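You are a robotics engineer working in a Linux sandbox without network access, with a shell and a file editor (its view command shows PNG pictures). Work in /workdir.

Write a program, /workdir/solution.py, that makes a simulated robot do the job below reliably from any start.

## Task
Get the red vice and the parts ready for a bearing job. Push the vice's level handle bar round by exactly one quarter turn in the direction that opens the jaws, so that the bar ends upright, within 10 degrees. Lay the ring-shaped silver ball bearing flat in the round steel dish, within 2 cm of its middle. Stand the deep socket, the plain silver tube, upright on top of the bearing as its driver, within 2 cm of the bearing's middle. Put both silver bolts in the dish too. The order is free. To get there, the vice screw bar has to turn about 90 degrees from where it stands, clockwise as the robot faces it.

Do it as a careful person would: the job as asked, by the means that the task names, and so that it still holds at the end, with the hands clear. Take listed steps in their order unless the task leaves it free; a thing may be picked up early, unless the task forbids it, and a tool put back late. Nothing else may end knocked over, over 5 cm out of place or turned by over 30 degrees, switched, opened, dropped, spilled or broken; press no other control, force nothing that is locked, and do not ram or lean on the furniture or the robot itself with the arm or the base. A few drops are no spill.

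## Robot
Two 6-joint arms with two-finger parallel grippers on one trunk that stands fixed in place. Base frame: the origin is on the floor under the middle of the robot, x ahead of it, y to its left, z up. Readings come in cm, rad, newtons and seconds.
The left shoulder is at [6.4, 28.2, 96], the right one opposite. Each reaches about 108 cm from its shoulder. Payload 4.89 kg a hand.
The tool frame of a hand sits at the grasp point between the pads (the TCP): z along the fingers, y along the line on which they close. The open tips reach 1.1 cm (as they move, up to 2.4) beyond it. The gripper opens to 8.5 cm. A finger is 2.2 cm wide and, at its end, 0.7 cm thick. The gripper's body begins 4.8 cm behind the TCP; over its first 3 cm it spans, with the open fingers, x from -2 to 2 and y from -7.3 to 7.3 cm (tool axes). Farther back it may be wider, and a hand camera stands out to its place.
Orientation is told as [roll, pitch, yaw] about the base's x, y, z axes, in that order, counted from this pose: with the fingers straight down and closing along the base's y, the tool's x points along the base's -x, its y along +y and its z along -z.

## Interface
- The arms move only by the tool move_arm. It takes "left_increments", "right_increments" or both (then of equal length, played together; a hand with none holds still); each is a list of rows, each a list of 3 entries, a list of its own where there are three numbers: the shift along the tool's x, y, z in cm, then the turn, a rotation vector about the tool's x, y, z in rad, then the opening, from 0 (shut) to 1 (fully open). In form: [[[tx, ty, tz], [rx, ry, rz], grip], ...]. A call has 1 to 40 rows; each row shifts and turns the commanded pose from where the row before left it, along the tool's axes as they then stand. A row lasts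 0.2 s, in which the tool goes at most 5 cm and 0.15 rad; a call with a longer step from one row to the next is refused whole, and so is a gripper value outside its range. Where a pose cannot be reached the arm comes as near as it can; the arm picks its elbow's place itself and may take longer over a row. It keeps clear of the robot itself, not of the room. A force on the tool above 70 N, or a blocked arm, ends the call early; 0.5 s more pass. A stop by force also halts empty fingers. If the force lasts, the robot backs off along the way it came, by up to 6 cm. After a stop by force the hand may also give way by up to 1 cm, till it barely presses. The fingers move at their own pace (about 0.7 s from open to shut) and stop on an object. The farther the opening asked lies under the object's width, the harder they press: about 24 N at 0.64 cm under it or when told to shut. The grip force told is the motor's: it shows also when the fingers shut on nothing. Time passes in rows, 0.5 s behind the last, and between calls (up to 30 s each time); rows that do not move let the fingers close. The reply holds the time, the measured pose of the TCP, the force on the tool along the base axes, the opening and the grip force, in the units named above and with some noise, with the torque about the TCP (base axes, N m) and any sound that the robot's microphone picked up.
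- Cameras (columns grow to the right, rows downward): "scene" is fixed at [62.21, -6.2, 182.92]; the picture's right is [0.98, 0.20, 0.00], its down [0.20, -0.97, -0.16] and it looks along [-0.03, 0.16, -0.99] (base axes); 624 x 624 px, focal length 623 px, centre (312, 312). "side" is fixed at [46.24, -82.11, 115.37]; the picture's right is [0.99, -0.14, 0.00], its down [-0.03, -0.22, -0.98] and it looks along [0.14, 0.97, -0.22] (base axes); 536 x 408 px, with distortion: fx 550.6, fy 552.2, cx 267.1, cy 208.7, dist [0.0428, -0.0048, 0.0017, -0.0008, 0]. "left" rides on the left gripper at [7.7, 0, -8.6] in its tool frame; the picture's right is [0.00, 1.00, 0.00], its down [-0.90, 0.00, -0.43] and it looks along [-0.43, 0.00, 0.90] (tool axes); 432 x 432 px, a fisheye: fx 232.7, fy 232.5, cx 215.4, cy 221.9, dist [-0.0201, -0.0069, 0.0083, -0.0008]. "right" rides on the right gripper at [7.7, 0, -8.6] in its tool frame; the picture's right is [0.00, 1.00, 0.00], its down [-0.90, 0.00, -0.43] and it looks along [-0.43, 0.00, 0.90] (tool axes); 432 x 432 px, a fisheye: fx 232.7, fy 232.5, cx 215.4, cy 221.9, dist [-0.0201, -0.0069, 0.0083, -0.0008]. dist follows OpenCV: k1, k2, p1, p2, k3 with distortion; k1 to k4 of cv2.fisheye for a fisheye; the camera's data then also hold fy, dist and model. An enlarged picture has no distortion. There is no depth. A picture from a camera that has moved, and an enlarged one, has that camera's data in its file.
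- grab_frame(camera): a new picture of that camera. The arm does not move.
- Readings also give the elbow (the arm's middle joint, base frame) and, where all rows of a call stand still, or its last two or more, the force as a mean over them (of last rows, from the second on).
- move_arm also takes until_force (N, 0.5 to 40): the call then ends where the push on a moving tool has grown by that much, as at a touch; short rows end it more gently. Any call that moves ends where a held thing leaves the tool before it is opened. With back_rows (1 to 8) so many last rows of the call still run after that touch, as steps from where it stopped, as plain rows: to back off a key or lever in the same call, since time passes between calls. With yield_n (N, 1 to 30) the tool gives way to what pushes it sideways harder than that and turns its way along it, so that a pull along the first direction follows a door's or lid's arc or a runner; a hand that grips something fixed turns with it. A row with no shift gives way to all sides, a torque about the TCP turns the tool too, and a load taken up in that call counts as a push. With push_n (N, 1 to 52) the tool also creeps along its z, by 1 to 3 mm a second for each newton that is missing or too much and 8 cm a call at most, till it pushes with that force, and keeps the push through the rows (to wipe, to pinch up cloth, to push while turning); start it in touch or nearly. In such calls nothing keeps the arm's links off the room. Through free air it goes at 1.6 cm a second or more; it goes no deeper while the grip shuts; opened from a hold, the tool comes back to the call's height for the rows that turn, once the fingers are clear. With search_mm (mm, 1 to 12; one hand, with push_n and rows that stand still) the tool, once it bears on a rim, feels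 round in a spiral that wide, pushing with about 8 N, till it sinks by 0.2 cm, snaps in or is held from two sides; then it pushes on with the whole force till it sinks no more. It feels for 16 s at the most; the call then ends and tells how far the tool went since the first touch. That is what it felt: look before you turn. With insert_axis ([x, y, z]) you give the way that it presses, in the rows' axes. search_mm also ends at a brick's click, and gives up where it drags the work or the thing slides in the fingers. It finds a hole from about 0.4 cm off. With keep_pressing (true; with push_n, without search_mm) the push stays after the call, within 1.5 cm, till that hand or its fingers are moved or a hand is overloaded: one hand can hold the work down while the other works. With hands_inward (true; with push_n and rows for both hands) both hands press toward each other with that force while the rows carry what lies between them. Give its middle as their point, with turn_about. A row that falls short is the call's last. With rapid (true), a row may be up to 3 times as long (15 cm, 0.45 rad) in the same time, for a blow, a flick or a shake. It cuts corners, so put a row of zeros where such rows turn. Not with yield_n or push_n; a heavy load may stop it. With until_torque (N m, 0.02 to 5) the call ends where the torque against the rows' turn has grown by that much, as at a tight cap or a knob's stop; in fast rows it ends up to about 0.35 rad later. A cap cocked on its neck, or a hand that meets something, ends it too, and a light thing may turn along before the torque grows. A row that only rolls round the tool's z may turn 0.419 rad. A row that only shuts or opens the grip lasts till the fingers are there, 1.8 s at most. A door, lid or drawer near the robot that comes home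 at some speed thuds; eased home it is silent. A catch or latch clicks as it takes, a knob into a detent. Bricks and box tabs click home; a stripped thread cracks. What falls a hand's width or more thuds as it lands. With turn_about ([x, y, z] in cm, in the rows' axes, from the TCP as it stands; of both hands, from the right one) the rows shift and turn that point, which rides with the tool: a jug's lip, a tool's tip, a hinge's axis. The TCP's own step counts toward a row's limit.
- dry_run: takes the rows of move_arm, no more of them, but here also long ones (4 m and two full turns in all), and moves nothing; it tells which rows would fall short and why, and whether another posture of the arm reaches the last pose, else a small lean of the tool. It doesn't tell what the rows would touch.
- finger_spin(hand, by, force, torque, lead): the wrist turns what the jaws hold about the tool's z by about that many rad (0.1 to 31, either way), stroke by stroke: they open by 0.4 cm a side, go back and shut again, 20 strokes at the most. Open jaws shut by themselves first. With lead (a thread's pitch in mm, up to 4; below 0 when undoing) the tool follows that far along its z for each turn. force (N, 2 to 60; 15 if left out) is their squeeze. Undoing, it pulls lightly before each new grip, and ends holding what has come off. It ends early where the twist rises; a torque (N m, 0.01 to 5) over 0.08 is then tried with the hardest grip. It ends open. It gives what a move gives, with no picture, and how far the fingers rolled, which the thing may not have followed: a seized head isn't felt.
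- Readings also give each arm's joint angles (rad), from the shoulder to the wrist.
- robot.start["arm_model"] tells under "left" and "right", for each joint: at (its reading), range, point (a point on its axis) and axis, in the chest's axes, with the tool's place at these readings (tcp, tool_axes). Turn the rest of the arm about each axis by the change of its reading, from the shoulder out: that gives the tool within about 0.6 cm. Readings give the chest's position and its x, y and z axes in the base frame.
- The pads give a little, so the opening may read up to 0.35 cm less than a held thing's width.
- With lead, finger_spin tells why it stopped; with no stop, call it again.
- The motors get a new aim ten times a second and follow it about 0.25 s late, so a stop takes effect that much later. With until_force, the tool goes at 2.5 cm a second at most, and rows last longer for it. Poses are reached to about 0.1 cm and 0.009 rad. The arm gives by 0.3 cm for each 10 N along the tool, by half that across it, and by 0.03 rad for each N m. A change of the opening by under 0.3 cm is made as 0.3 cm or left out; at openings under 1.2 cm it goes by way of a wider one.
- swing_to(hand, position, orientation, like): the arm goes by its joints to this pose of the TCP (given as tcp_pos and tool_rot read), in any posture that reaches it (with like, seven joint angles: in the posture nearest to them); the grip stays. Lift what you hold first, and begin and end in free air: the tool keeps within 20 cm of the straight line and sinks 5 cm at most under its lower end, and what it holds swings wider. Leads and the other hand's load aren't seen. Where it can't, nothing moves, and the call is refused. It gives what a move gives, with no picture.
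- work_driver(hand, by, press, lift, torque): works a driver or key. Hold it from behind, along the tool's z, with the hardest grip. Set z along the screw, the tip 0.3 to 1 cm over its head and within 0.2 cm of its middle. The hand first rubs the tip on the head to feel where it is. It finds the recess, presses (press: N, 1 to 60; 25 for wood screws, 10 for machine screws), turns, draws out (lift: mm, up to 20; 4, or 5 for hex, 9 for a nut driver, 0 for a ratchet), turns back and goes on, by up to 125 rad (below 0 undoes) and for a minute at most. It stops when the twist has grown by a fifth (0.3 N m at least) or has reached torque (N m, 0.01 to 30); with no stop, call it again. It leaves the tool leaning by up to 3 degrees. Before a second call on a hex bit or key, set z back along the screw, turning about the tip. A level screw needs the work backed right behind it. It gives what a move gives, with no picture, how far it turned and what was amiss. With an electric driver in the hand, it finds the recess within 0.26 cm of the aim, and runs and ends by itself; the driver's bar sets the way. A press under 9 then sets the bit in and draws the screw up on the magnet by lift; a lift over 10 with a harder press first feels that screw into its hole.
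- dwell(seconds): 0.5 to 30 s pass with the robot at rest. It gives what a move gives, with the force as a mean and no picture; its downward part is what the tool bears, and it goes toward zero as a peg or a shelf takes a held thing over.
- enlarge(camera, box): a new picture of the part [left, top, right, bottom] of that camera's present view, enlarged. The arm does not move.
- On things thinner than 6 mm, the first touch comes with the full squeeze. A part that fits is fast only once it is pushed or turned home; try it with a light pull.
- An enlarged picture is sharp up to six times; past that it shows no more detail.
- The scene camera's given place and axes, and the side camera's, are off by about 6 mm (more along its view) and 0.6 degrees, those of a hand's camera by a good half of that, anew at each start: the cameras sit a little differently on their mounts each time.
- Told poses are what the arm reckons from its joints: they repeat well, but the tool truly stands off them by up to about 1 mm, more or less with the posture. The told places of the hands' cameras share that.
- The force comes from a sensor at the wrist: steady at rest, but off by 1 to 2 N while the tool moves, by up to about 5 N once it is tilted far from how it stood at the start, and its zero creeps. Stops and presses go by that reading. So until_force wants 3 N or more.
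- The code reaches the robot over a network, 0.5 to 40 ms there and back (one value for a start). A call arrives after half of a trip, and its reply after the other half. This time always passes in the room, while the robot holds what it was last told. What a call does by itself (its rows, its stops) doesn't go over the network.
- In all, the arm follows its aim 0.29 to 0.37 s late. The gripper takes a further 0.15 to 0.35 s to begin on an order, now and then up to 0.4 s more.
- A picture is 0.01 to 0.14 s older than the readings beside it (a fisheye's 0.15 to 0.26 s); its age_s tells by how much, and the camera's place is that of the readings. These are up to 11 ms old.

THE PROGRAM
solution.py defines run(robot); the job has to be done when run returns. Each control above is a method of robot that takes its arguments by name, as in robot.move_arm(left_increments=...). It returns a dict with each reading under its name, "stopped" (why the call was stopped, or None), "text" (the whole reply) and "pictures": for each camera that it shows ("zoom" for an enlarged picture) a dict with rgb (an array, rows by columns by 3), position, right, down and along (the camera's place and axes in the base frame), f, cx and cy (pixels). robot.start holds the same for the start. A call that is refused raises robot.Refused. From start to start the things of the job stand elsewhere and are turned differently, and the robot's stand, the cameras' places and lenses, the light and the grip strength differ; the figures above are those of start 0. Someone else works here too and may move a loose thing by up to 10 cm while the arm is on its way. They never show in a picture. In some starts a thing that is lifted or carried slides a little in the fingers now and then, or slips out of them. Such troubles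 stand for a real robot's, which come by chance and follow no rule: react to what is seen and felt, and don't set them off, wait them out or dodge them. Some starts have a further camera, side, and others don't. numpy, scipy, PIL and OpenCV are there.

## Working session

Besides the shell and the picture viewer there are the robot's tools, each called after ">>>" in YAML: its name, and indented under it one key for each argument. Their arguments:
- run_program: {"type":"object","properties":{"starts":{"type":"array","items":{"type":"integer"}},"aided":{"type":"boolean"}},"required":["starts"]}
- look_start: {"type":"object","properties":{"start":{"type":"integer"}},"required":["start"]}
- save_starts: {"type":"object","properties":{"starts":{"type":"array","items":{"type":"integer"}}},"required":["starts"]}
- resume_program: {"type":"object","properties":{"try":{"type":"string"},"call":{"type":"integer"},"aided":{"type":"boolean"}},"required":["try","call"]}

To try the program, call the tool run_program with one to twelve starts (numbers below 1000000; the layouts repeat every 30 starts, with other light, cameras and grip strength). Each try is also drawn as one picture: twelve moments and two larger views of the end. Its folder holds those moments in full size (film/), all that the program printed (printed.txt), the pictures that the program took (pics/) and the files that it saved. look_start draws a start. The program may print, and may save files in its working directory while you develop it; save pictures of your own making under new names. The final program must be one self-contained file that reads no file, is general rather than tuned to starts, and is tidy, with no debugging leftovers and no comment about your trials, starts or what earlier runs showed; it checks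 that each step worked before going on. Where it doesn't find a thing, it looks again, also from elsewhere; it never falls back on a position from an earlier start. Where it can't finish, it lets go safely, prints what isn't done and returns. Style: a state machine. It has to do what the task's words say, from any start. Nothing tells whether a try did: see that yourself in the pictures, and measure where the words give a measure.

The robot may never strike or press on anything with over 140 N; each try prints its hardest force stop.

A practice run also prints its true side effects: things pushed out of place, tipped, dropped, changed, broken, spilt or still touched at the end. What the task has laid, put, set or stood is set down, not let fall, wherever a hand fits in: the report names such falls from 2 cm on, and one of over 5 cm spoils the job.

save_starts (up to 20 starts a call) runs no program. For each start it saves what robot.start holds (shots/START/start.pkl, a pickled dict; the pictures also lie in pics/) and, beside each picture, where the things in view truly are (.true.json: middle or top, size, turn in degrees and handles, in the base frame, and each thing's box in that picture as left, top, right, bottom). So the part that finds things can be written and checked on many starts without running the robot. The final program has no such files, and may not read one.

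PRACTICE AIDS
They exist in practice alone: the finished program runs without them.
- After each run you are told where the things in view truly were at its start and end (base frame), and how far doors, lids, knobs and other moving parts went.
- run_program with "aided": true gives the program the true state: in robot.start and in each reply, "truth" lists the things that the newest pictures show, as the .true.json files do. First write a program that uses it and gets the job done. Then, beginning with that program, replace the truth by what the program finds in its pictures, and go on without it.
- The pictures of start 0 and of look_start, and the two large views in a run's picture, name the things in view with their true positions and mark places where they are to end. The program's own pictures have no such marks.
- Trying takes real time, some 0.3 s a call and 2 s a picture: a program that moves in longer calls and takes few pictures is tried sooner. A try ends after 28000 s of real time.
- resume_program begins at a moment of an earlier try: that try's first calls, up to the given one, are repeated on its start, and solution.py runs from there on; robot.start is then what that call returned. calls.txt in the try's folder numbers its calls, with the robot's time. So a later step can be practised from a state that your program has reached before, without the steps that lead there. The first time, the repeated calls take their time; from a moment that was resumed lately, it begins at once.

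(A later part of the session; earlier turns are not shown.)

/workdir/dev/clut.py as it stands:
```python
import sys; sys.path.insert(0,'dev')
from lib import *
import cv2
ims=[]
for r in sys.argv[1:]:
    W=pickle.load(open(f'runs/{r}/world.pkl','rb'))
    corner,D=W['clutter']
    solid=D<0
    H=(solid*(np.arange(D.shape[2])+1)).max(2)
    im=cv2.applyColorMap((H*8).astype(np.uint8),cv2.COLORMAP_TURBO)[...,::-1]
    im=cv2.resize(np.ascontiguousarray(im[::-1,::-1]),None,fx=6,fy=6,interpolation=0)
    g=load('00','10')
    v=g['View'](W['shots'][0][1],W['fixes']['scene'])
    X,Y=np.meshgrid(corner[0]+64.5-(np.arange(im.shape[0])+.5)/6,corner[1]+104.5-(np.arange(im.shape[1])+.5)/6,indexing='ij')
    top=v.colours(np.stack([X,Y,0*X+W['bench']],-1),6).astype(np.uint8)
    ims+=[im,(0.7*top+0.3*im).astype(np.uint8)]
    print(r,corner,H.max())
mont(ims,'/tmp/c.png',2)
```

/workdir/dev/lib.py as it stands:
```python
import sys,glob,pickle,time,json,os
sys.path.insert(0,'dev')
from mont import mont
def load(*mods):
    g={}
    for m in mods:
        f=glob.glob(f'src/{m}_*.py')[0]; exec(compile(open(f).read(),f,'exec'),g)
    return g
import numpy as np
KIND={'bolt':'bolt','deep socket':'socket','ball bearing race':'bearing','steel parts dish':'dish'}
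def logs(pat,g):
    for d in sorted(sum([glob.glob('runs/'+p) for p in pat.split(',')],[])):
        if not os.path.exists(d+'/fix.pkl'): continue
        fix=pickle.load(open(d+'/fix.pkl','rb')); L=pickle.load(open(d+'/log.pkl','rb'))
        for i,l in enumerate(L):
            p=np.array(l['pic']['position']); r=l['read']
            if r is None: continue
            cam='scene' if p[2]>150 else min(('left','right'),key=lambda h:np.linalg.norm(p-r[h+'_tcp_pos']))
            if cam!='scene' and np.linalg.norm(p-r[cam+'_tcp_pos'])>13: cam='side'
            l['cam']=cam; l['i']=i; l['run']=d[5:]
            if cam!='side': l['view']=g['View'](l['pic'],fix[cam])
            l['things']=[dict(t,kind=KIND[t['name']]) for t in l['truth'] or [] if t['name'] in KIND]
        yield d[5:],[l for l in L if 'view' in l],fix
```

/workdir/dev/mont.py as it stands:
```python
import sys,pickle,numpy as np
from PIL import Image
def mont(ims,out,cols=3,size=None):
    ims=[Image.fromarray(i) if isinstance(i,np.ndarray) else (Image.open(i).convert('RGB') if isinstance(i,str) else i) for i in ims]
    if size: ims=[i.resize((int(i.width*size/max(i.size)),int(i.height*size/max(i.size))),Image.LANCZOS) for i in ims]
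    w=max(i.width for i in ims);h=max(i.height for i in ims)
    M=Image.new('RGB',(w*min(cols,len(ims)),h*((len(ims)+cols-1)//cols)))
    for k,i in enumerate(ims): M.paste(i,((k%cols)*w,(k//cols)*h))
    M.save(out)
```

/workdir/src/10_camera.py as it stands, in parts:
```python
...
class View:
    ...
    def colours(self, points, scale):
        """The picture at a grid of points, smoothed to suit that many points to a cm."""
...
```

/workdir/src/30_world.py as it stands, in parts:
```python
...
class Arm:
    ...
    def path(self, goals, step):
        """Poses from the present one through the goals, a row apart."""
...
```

>>> run_program:
  starts: [30,31,32,33,34,35,36,37,38,39]
  aided: true

```text
start 30: the program ran to its end; ended at 118 s after 73 calls; force stops 0; side effects: spark socket tipped; picture: runs/010_start30/film.png
truly, at the start (base frame, cm): vice screw bar middle [55.0, 12.0, 84.6], turned to 0.0 degrees (shut 0.0, open 200.0); ball bearing race middle [68.1, -7.2, 80.6], turned 40.0 degrees; steel parts dish middle [83.2, 12.7, 82.1], turned 3.0 degrees; deep socket middle [67.8, -16.7, 83.0], turned -99.0 degrees; bolt middle [83.9, -11.2, 80.9], turned 125.0 degrees; bolt middle [90.3, -2.1, 80.9], turned 108.0 degrees; bench grinder plug middle [64.9, 29.5, 88.5], turned 90.0 degrees; vice jaw middle [62.5, 12.0, 87.0], slid to 0.0 (shut 0.0, open 8.0); bench grinder cord middle [71.3, 33.9, 81.2]; bench grinder wheels middle [83.0, 50.0, 92.5], turned to 0.0 degrees (shut 0.0, open 180.0)
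truly, at the end (base frame, cm): vice screw bar middle [55.0, 12.0, 84.6], turned to 0.0 degrees (shut 0.0, open 200.0); ball bearing race middle [68.1, -7.2, 80.6], turned 40.0 degrees; steel parts dish middle [83.2, 12.7, 82.1], turned 3.0 degrees; deep socket middle [67.9, -17.0, 81.2], turned -133.0 degrees; bolt middle [83.9, -11.2, 80.9], turned 125.0 degrees; bolt middle [90.3, -2.1, 80.9], turned 108.0 degrees; bench grinder plug middle [64.9, 29.5, 88.5], turned 90.0 degrees; bench grinder cord middle [71.3, 33.9, 81.2]; bench grinder wheels middle [83.0, 50.0, 92.5], turned to 0.0 degrees (shut 0.0, open 180.0); vice jaw middle [62.5, 12.0, 87.0], slid to 0.0 (shut 0.0, open 8.0)
truly, parts that move: vice screw bar turns from 0 (shut) to 200 (open) degrees: 0 at the start, 0 to 0 on the way, 0 at the end; vice jaw slides from 0 (shut) to 80 (open) mm: 0 at the start, 0 to 0 on the way, 0 at the end; bench grinder wheels turns from 0 (shut) to 180 (open) degrees: 0 at the start, 0 to 0 on the way, 0 at the end; shop scale tare button slides from 0 (shut) to 2 (open) mm: -0 at the start, -0 to -0 on the way, -0 at the end

start 31: the program ran to its end; ended at 108 s after 72 calls; force stops 0; side effects: none; picture: runs/010_start31/film.png
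truly, at the start (base frame, cm): vice screw bar middle [55.0, 7.0, 84.6], turned to 0.0 degrees (shut 0.0, open 200.0); ball bearing race middle [93.2, -8.5, 80.6], turned -93.0 degrees; steel parts dish middle [94.7, 16.1, 82.1], turned -59.0 degrees; deep socket middle [73.4, -15.6, 83.0], turned 83.0 degrees; bolt middle [87.2, -15.3, 80.9], turned -3.0 degrees; bolt middle [68.0, -30.1, 80.9], turned -40.0 degrees; bench grinder plug middle [64.8, 24.5, 88.5], turned 90.0 degrees; vice jaw middle [62.5, 7.0, 87.0], slid to 0.0 (shut 0.0, open 8.0); bench grinder cord middle [71.3, 28.9, 81.2]; bench grinder wheels middle [83.0, 45.0, 92.5], turned to 0.0 degrees (shut 0.0, open 180.0)
truly, at the end (base frame, cm): vice screw bar middle [55.0, 7.0, 84.6], turned to 0.0 degrees (shut 0.0, open 200.0); ball bearing race middle [93.2, -8.5, 80.6], turned -93.0 degrees; steel parts dish middle [94.7, 16.1, 82.1], turned -59.0 degrees; deep socket middle [75.0, -14.7, 83.0], turned 84.0 degrees; bolt middle [87.2, -15.3, 80.9], turned -3.0 degrees; bolt middle [68.0, -30.1, 80.9], turned -40.0 degrees; bench grinder plug middle [64.8, 24.5, 88.5], turned 90.0 degrees; bench grinder wheels middle [83.0, 45.0, 92.5], turned to 0.0 degrees (shut 0.0, open 180.0); bench grinder cord middle [71.3, 28.9, 81.2]
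truly, parts that move: vice screw bar turns from 0 (shut) to 200 (open) degrees: 0 at the start, 0 to 0 on the way, 0 at the end; vice jaw slides from 0 (shut) to 80 (open) mm: 0 at the start, 0 to 0 on the way, 0 at the end; bench grinder wheels turns from 0 (shut) to 180 (open) degrees: 0 at the start, 0 to 0 on the way, 0 at the end; shop scale tare button slides from 0 (shut) to 2 (open) mm: -0 at the start, -0 to -0 on the way, -0 at the end

start 32: the program ran to its end; ended at 115 s after 73 calls; force stops 0; side effects: spark socket tipped; picture: runs/010_start32/film.png
truly, at the start (base frame, cm): vice screw bar middle [55.0, 12.0, 84.6], turned to 0.0 degrees (shut 0.0, open 200.0); ball bearing race middle [83.1, 4.5, 80.6], turned 122.0 degrees; steel parts dish middle [90.8, 24.6, 82.1], turned -41.0 degrees; deep socket middle [63.1, -8.2, 83.0], turned -48.0 degrees; bolt middle [85.7, -20.1, 80.9], turned -172.0 degrees; bolt middle [91.4, -26.0, 80.9], turned 47.0 degrees; vice jaw middle [62.5, 12.0, 87.0], slid to 0.0 (shut 0.0, open 8.0); bench grinder plug middle [64.9, 29.5, 88.5], turned 90.0 degrees; bench grinder cord middle [71.3, 33.9, 81.2]
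truly, at the end (base frame, cm): vice screw bar middle [55.0, 12.0, 84.6], turned to 0.0 degrees (shut 0.0, open 200.0); ball bearing race middle [83.1, 4.5, 80.6], turned 122.0 degrees; steel parts dish middle [90.8, 24.6, 82.1], turned -41.0 degrees; deep socket middle [69.3, -9.1, 81.2], turned -129.0 degrees; bolt middle [85.7, -20.1, 80.9], turned -172.0 degrees; bolt middle [91.4, -26.0, 80.9], turned 47.0 degrees; bench grinder plug middle [64.9, 29.5, 88.5], turned 90.0 degrees; bench grinder cord middle [71.3, 33.9, 81.2]; bench grinder wheels middle [83.0, 50.0, 92.5], turned to 0.0 degrees (shut 0.0, open 180.0); vice jaw middle [62.5, 12.0, 87.0], slid to 0.0 (shut 0.0, open 8.0)
truly, parts that move: vice screw bar turns from 0 (shut) to 200 (open) degrees: 0 at the start, 0 to 0 on the way, 0 at the end; vice jaw slides from 0 (shut) to 80 (open) mm: 0 at the start, 0 to 0 on the way, 0 at the end; bench grinder wheels turns from 0 (shut) to 180 (open) degrees: 0 at the start, 0 to 0 on the way, 0 at the end; shop scale tare button slides from 0 (shut) to 2 (open) mm: -0 at the start, -0 to -0 on the way, -0 at the end

start 33: the program ran to its end; ended at 116 s after 73 calls; force stops 0; side effects: spark socket tipped; picture: runs/010_start33/film.png
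truly, at the start (base frame, cm): vice screw bar middle [55.0, 7.0, 84.6], turned to 0.0 degrees (shut 0.0, open 200.0); ball bearing race middle [73.1, -31.2, 80.6], turned -21.0 degrees; steel parts dish middle [89.5, 21.0, 82.1], turned 107.0 degrees; deep socket middle [82.7, -26.6, 83.0], turned -86.0 degrees; bolt middle [82.9, -9.5, 80.9], turned 36.0 degrees; bolt middle [72.6, -11.3, 80.9], turned 65.0 degrees; vice jaw middle [62.5, 7.0, 87.0], slid to 0.0 (shut 0.0, open 8.0); bench grinder plug middle [64.8, 24.5, 88.5], turned 90.0 degrees; bench grinder cord middle [71.3, 28.9, 81.2]
truly, at the end (base frame, cm): vice screw bar middle [55.0, 7.0, 84.6], turned to 0.0 degrees (shut 0.0, open 200.0); ball bearing race middle [73.1, -31.2, 80.6], turned -21.0 degrees; steel parts dish middle [89.5, 21.0, 82.1], turned 107.0 degrees; deep socket middle [66.4, -8.7, 81.2], turned -131.0 degrees; bolt middle [82.9, -9.5, 80.9], turned 36.0 degrees; bolt middle [72.6, -11.3, 80.9], turned 65.0 degrees; bench grinder plug middle [64.8, 24.5, 88.5], turned 90.0 degrees; bench grinder wheels middle [83.0, 45.0, 92.5], turned to 0.0 degrees (shut 0.0, open 180.0); bench grinder cord middle [71.3, 28.9, 81.2]
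truly, parts that move: vice screw bar turns from 0 (shut) to 200 (open) degrees: 0 at the start, 0 to 0 on the way, 0 at the end; vice jaw slides from 0 (shut) to 80 (open) mm: 0 at the start, 0 to 0 on the way, 0 at the end; bench grinder wheels turns from 0 (shut) to 180 (open) degrees: 0 at the start, 0 to 0 on the way, 0 at the end; shop scale tare button slides from 0 (shut) to 2 (open) mm: -0 at the start, -0 to -0 on the way, -0 at the end

start 34: the program ran to its end; ended at 111 s after 73 calls; force stops 0; side effects: spark socket tipped; picture: runs/010_start34/film.png
truly, at the start (base frame, cm): vice screw bar middle [55.0, 7.0, 84.6], turned to 0.0 degrees (shut 0.0, open 200.0); ball bearing race middle [85.5, -28.9, 80.6], turned -19.0 degrees; steel parts dish middle [86.1, 5.1, 82.1], turned 101.0 degrees; deep socket middle [84.4, -15.2, 83.0], turned 89.0 degrees; bolt middle [94.7, -16.5, 80.9], turned -39.0 degrees; bolt middle [67.4, -5.0, 80.9], turned -45.0 degrees; bench grinder plug middle [64.8, 24.5, 88.5], turned 90.0 degrees; vice jaw middle [62.5, 7.0, 87.0], slid to 0.0 (shut 0.0, open 8.0); bench grinder cord middle [71.3, 28.9, 81.2]
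truly, at the end (base frame, cm): vice screw bar middle [55.0, 7.0, 84.6], turned to 0.0 degrees (shut 0.0, open 200.0); ball bearing race middle [85.5, -28.9, 80.6], turned -19.0 degrees; steel parts dish middle [86.1, 5.1, 82.1], turned 101.0 degrees; deep socket middle [71.2, -15.3, 81.2], turned 49.0 degrees; bolt middle [94.7, -16.5, 80.9], turned -39.0 degrees; bolt middle [67.4, -5.0, 80.9], turned -45.0 degrees; bench grinder plug middle [64.8, 24.5, 88.5], turned 90.0 degrees; bench grinder wheels middle [83.0, 45.0, 92.5], turned to 0.0 degrees (shut 0.0, open 180.0); bench grinder cord middle [71.3, 28.9, 81.2]
truly, parts that move: vice screw bar turns from 0 (shut) to 200 (open) degrees: 0 at the start, 0 to 0 on the way, 0 at the end; vice jaw slides from 0 (shut) to 80 (open) mm: 0 at the start, 0 to 0 on the way, 0 at the end; bench grinder wheels turns from 0 (shut) to 180 (open) degrees: 0 at the start, 0 to 0 on the way, 0 at the end; shop scale tare button slides from 0 (shut) to 2 (open) mm: -0 at the start, -0 to -0 on the way, -0 at the end

start 35: the program ran to its end; ended at 116 s after 73 calls; force stops 0; side effects: spark socket tipped; picture: runs/010_start35/film.png
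truly, at the start (base frame, cm): vice screw bar middle [55.0, 12.0, 84.6], turned to 0.0 degrees (shut 0.0, open 200.0); ball bearing race middle [89.6, -21.2, 80.6], turned 147.0 degrees; steel parts dish middle [74.2, -4.6, 82.1], turned 99.0 degrees; deep socket middle [71.9, -16.7, 83.0], turned 71.0 degrees; bolt middle [78.3, -21.9, 80.9], turned 33.0 degrees; bolt middle [88.5, -8.5, 80.9], turned 115.0 degrees; vice jaw middle [62.5, 12.0, 87.0], slid to 0.0 (shut 0.0, open 8.0); bench grinder cord middle [71.3, 33.9, 81.2]
truly, at the end (base frame, cm): vice screw bar middle [55.0, 12.0, 84.6], turned to 0.0 degrees (shut 0.0, open 200.0); ball bearing race middle [89.6, -21.2, 80.6], turned 147.0 degrees; steel parts dish middle [74.2, -4.6, 82.1], turned 99.0 degrees; deep socket middle [68.5, -19.1, 81.2], turned 80.0 degrees; bolt middle [78.3, -21.9, 80.9], turned 33.0 degrees; bolt middle [88.5, -8.5, 80.9], turned 115.0 degrees; bench grinder plug middle [64.9, 29.5, 88.5], turned 90.0 degrees; bench grinder cord middle [71.3, 33.9, 81.2]; bench grinder wheels middle [83.0, 50.0, 92.5], turned to 0.0 degrees (shut 0.0, open 180.0); vice jaw middle [62.5, 12.0, 87.0], slid to 0.0 (shut 0.0, open 8.0)
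truly, parts that move: vice screw bar turns from 0 (shut) to 200 (open) degrees: 0 at the start, 0 to 0 on the way, 0 at the end; vice jaw slides from 0 (shut) to 80 (open) mm: 0 at the start, 0 to 0 on the way, 0 at the end; bench grinder wheels turns from 0 (shut) to 180 (open) degrees: 0 at the start, 0 to 0 on the way, 0 at the end; shop scale tare button slides from 0 (shut) to 2 (open) mm: -0 at the start, -0 to -0 on the way, -0 at the end

start 36: the program ran to its end; ended at 110 s after 73 calls; force stops 0; side effects: spark socket tipped; picture: runs/010_start36/film.png
truly, at the start (base frame, cm): vice screw bar middle [55.0, 12.0, 84.6], turned to 0.0 degrees (shut 0.0, open 200.0); ball bearing race middle [68.9, 1.2, 80.6], turned -27.0 degrees; steel parts dish middle [86.3, 31.4, 82.1], turned 173.0 degrees; deep socket middle [70.7, -26.6, 83.0], turned -149.0 degrees; bolt middle [89.0, -27.0, 80.9], turned -128.0 degrees; bolt middle [83.7, -19.7, 80.9], turned -45.0 degrees; bench grinder plug middle [64.9, 29.5, 88.5], turned 90.0 degrees; vice jaw middle [62.5, 12.0, 87.0], slid to 0.0 (shut 0.0, open 8.0); bench grinder cord middle [71.3, 33.9, 81.2]
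truly, at the end (base frame, cm): vice screw bar middle [55.0, 12.0, 84.6], turned to 0.0 degrees (shut 0.0, open 200.0); ball bearing race middle [68.9, 1.2, 80.6], turned -27.0 degrees; steel parts dish middle [86.3, 31.4, 82.1], turned 173.0 degrees; deep socket middle [71.0, -14.4, 81.2], turned -128.0 degrees; bolt middle [89.0, -27.0, 80.9], turned -128.0 degrees; bolt middle [83.7, -19.7, 80.9], turned -45.0 degrees; bench grinder plug middle [64.9, 29.5, 88.5], turned 90.0 degrees; bench grinder cord middle [71.3, 33.9, 81.2]; bench grinder wheels middle [83.0, 50.0, 92.5], turned to 0.0 degrees (shut 0.0, open 180.0); vice jaw middle [62.5, 12.0, 87.0], slid to 0.0 (shut 0.0, open 8.0)
truly, parts that move: vice screw bar turns from 0 (shut) to 200 (open) degrees: 0 at the start, 0 to 0 on the way, 0 at the end; vice jaw slides from 0 (shut) to 80 (open) mm: 0 at the start, 0 to 0 on the way, 0 at the end; bench grinder wheels turns from 0 (shut) to 180 (open) degrees: 0 at the start, 0 to 0 on the way, 0 at the end; shop scale tare button slides from 0 (shut) to 2 (open) mm: -0 at the start, -0 to -0 on the way, -0 at the end

start 37: the program ran to its end; ended at 108 s after 73 calls; force stops 0; side effects: spark socket tipped; picture: runs/010_start37/film.png
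truly, at the start (base frame, cm): vice screw bar middle [55.0, 12.0, 84.6], turned to 0.0 degrees (shut 0.0, open 200.0); ball bearing race middle [64.2, -22.5, 80.6], turned -81.0 degrees; steel parts dish middle [83.7, 5.0, 82.1], turned -75.0 degrees; deep socket middle [71.7, -15.8, 83.0], turned -73.0 degrees; bolt middle [71.0, -7.2, 80.9], turned 115.0 degrees; bolt middle [82.0, -17.9, 80.9], turned -81.0 degrees; bench grinder plug middle [64.9, 29.5, 88.5], turned 90.0 degrees; vice jaw middle [62.5, 12.0, 87.0], slid to 0.0 (shut 0.0, open 8.0); bench grinder cord middle [71.3, 33.9, 81.2]; bench grinder wheels middle [83.0, 50.0, 92.5], turned to 0.0 degrees (shut 0.0, open 180.0)
truly, at the end (base frame, cm): vice screw bar middle [55.0, 12.0, 84.6], turned to 0.0 degrees (shut 0.0, open 200.0); ball bearing race middle [64.2, -22.5, 80.6], turned -81.0 degrees; steel parts dish middle [83.7, 5.0, 82.1], turned -75.0 degrees; deep socket middle [76.2, -17.6, 81.2], turned -108.0 degrees; bolt middle [71.0, -7.2, 80.9], turned 115.0 degrees; bolt middle [82.0, -17.9, 80.9], turned -81.0 degrees; bench grinder plug middle [64.9, 29.5, 88.5], turned 90.0 degrees; bench grinder cord middle [71.3, 33.9, 81.2]; bench grinder wheels middle [83.0, 50.0, 92.5], turned to 0.0 degrees (shut 0.0, open 180.0); vice jaw middle [62.5, 12.0, 87.0], slid to 0.0 (shut 0.0, open 8.0)
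truly, parts that move: vice screw bar turns from 0 (shut) to 200 (open) degrees: 0 at the start, 0 to 0 on the way, 0 at the end; vice jaw slides from 0 (shut) to 80 (open) mm: 0 at the start, 0 to 0 on the way, 0 at the end; bench grinder wheels turns from 0 (shut) to 180 (open) degrees: 0 at the start, 0 to 0 on the way, 0 at the end; shop scale tare button slides from 0 (shut) to 2 (open) mm: -0 at the start, -0 to -0 on the way, -0 at the end

start 38: the program ran to its end; ended at 119 s after 78 calls; force stops 0; side effects: spark socket tipped; picture: runs/010_start38/film.png
truly, at the start (base frame, cm): vice screw bar middle [55.0, 12.0, 84.6], turned to 0.0 degrees (shut 0.0, open 200.0); ball bearing race middle [77.0, -16.0, 80.6], turned -124.0 degrees; steel parts dish middle [86.1, 13.6, 82.1], turned -26.0 degrees; deep socket middle [71.3, 0.5, 83.0], turned -156.0 degrees; bolt middle [67.8, -6.6, 80.9], turned -46.0 degrees; bolt middle [75.8, -25.2, 80.9], turned -64.0 degrees; bench grinder plug middle [64.9, 29.5, 88.5], turned 90.0 degrees; vice jaw middle [62.5, 12.0, 87.0], slid to 0.0 (shut 0.0, open 8.0); bench grinder cord middle [71.3, 33.9, 81.2]; bench grinder wheels middle [83.0, 50.0, 92.5], turned to 0.0 degrees (shut 0.0, open 180.0)
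truly, at the end (base frame, cm): vice screw bar middle [55.0, 12.0, 84.6], turned to 0.0 degrees (shut 0.0, open 200.0); ball bearing race middle [77.0, -16.0, 80.6], turned -124.0 degrees; steel parts dish middle [86.1, 13.6, 82.1], turned -26.0 degrees; deep socket middle [78.7, -4.4, 81.2], turned 27.0 degrees; bolt middle [67.8, -6.6, 80.9], turned -46.0 degrees; bolt middle [75.8, -25.2, 80.9], turned -64.0 degrees; bench grinder plug middle [64.9, 29.5, 88.5], turned 90.0 degrees; bench grinder cord middle [71.3, 33.9, 81.2]; bench grinder wheels middle [83.0, 50.0, 92.5], turned to 0.0 degrees (shut 0.0, open 180.0); vice jaw middle [62.5, 12.0, 87.0], slid to 0.0 (shut 0.0, open 8.0)
truly, parts that move: vice screw bar turns from 0 (shut) to 200 (open) degrees: 0 at the start, 0 to 0 on the way, 0 at the end; vice jaw slides from 0 (shut) to 80 (open) mm: 0 at the start, 0 to 0 on the way, 0 at the end; bench grinder wheels turns from 0 (shut) to 180 (open) degrees: 0 at the start, 0 to 0 on the way, 0 at the end; shop scale tare button slides from 0 (shut) to 2 (open) mm: -0 at the start, -0 to -0 on the way, -0 at the end

start 39: the program ran to its end; ended at 113 s after 73 calls; force stops 0; side effects: spark socket tipped; picture: runs/010_start39/film.png
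truly, at the start (base frame, cm): vice screw bar middle [55.0, 7.0, 84.6], turned to 0.0 degrees (shut 0.0, open 200.0); ball bearing race middle [89.4, -28.6, 80.6], turned -44.0 degrees; steel parts dish middle [84.7, 6.4, 82.1], turned -59.0 degrees; deep socket middle [84.1, -11.9, 83.0], turned 97.0 degrees; bolt middle [92.2, -10.2, 80.9], turned -157.0 degrees; bolt middle [78.4, -11.8, 80.9], turned 179.0 degrees; bench grinder plug middle [64.8, 24.5, 88.5], turned 90.0 degrees; vice jaw middle [62.5, 7.0, 87.0], slid to 0.0 (shut 0.0, open 8.0); bench grinder cord middle [71.3, 28.9, 81.2]; bench grinder wheels middle [83.0, 45.0, 92.5], turned to 0.0 degrees (shut 0.0, open 180.0)
truly, at the end (base frame, cm): vice screw bar middle [55.0, 7.0, 84.6], turned to 0.0 degrees (shut 0.0, open 200.0); ball bearing race middle [89.4, -28.6, 80.6], turned -44.0 degrees; steel parts dish middle [84.7, 6.4, 82.1], turned -59.0 degrees; deep socket middle [68.5, -17.7, 81.2], turned 46.0 degrees; bolt middle [92.2, -10.2, 80.9], turned -157.0 degrees; bolt middle [78.4, -11.8, 80.9], turned 179.0 degrees; bench grinder plug middle [64.8, 24.5, 88.5], turned 90.0 degrees; bench grinder wheels middle [83.0, 45.0, 92.5], turned to 0.0 degrees (shut 0.0, open 180.0); bench grinder cord middle [71.3, 28.9, 81.2]
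truly, parts that move: vice screw bar turns from 0 (shut) to 200 (open) degrees: 0 at the start, 0 to 0 on the way, 0 at the end; vice jaw slides from 0 (shut) to 80 (open) mm: 0 at the start, 0 to 0 on the way, 0 at the end; bench grinder wheels turns from 0 (shut) to 180 (open) degrees: 0 at the start, 0 to 0 on the way, 0 at the end; shop scale tare button slides from 0 (shut) to 2 (open) mm: -0 at the start, -0 to -0 on the way, -0 at the end
```

```bash
cd /workdir; cat runs/010_start31/log.txt | cut -c1-400; python dev/clut.py 010_start30 010_start31 010_start36 010_start34; python - <<'E'
import sys; sys.path.insert(0,'dev')
from lib import *
ims=[]
for s in (30,32,33,34):
    P=pickle.load(open(f'runs/010_start{s}/pics.pkl','rb'))
    ims+=[p['pic']['rgb'] for p in P if p['name'].startswith(('lying','standing'))][:6]
mont(ims,'/tmp/l.png',6,300)
E
```

```text
calibrate>find_vice [53 cpu 14] bench 79.90 marks 6274
[{'name': 'vice screw bar', 'centre': [55.0, 7.0, 84.6], 'handles': [[54.8, 7.0, 84.6]], 'moves': 'turns', 'axis': [1.0, 0.0, 0.0], 'pivot': [56.6, 7.0, 84.6], 'now': 0.0, 'shut_open': [0.0, 200.0]}]
      pic18 rough vice[54.86, 7.05, 84.6] h0.0 a0.0 s0.66
      pic18 fine vice[54.86, 7.1, 84.6] h0.0 a0.0 s0.71
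(np.float64(0.0006396909862503715), array([ 72.44895794, -15.85483095,  84.49527895,   0.        ,
        -0.78      ,   0.26179939]))
    stop right stopped in row 8 (right hand): the held thing left the tool; the comma err [0.01, 0.0, 0.05] w 0.0 F [-1.7, 0.5, 1.9]
[ 72.82181139 -14.09111882  82.47474692   0.           0.79079633
  -0.69838946] 0.24762947574441066
    stop right stopped in row 3 (right hand): TOUCH; the commanded pose now lies on t err [0.07, 0.04, 4.14] w 0.0 F [-1.1, 5.5, 1.8]
g race[93.2, -8.5, 80.6] y-93 t0 s dish[94.7, 16.1, 82.1] y-59 t0 socket[75.0, -14.7, 83.0] y84 t0 bolt[87.2, -15.3, 80.9] y-3 t0 bolt[68.0, -30.1, 80.9] y-40 t0
g race[93.2, -8.5, 80.6] y-93 t0 s dish[94.7, 16.1, 82.1] y-59 t0 socket[75.0, -14.7, 83.0] y84 t0 bolt[87.2, -15.3, 80.9] y-3 t0 bolt[68.0, -30.1, 80.9] y-40 t0
010_start30 [ 56.68473499 -28.08870768  79.9999528 ] 25
010_start31 [ 56.67660919 -32.1296757   79.99978513] 26
010_start36 [ 57.86995912 -27.39447447  80.00004465] 24
010_start34 [ 58.01821438 -32.5207838   80.00015767] 26
```

View /tmp/l.png

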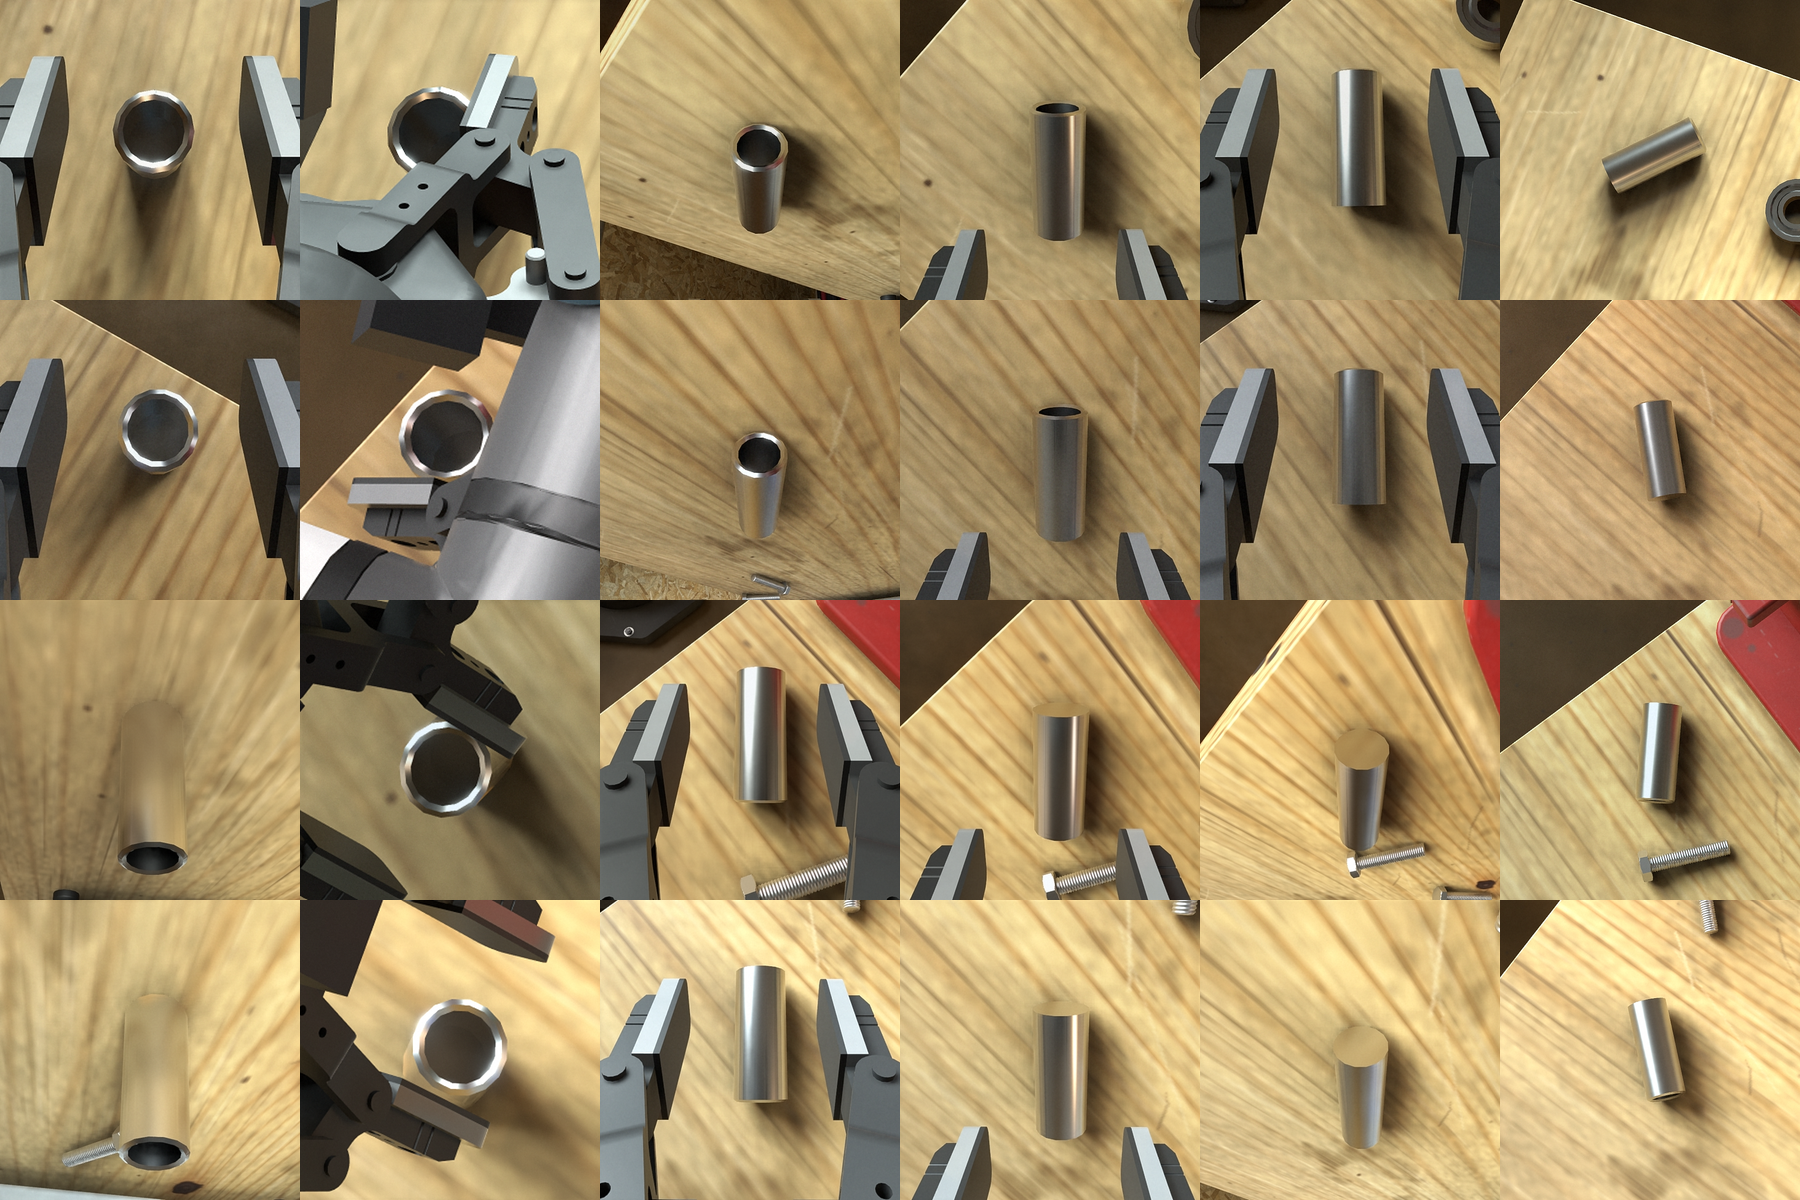

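View /tmp/c.png

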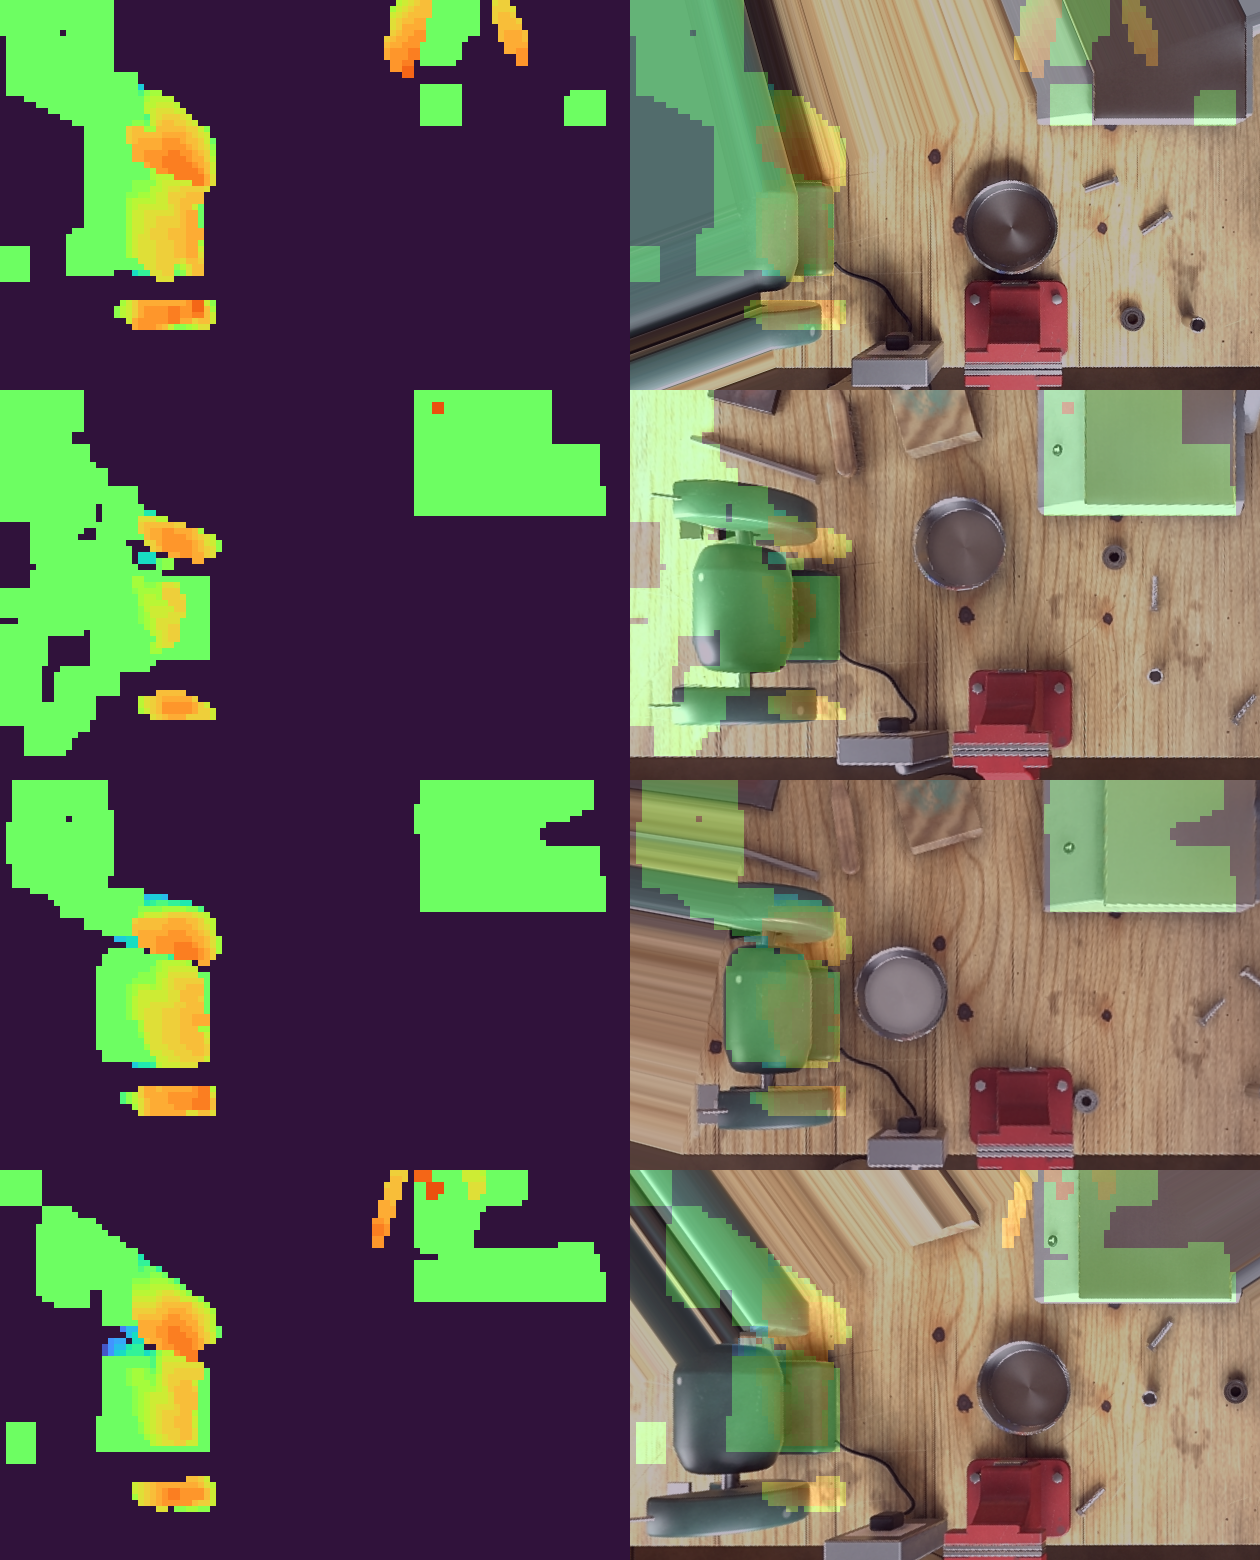

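```bash
cd /workdir; cat > dev/marks.py <<'E'
import sys; sys.path.insert(0,'dev')
from lib import *
import cv2
ims=[]
g=load('00','10')
for r in sys.argv[1:]:
    W=pickle.load(open(f'runs/{r}/world.pkl','rb'))
    v=g['View'](W['shots'][0][1],W['fixes']['scene'])
    X,Y=np.meshgrid(120-(np.arange(390)+.5)/6,60-(np.arange(600)+.5)/6,indexing='ij')
    top=np.ascontiguousarray(v.colours(np.stack([X,Y,0*X+W['bench']],-1),6).astype(np.uint8))
    for m in W['marks']: cv2.circle(top,(int((60-m[1])*6),int((120-m[0])*6)),1,(0,0,255),-1)
    ims+=[top]
mont(ims,'/tmp/c.png',3)
E
python dev/marks.py 010_start3{0,1,2,3,4,5,6,7,8}; python - <<'E'
import sys; sys.path.insert(0,'dev')
from lib import *
W=pickle.load(open(f'runs/010_start31/world.pkl','rb'))
mont([s[1]['rgb'] for s in W['shots']],'/tmp/l.png',4,432)
E
```

```text
(no output)
```

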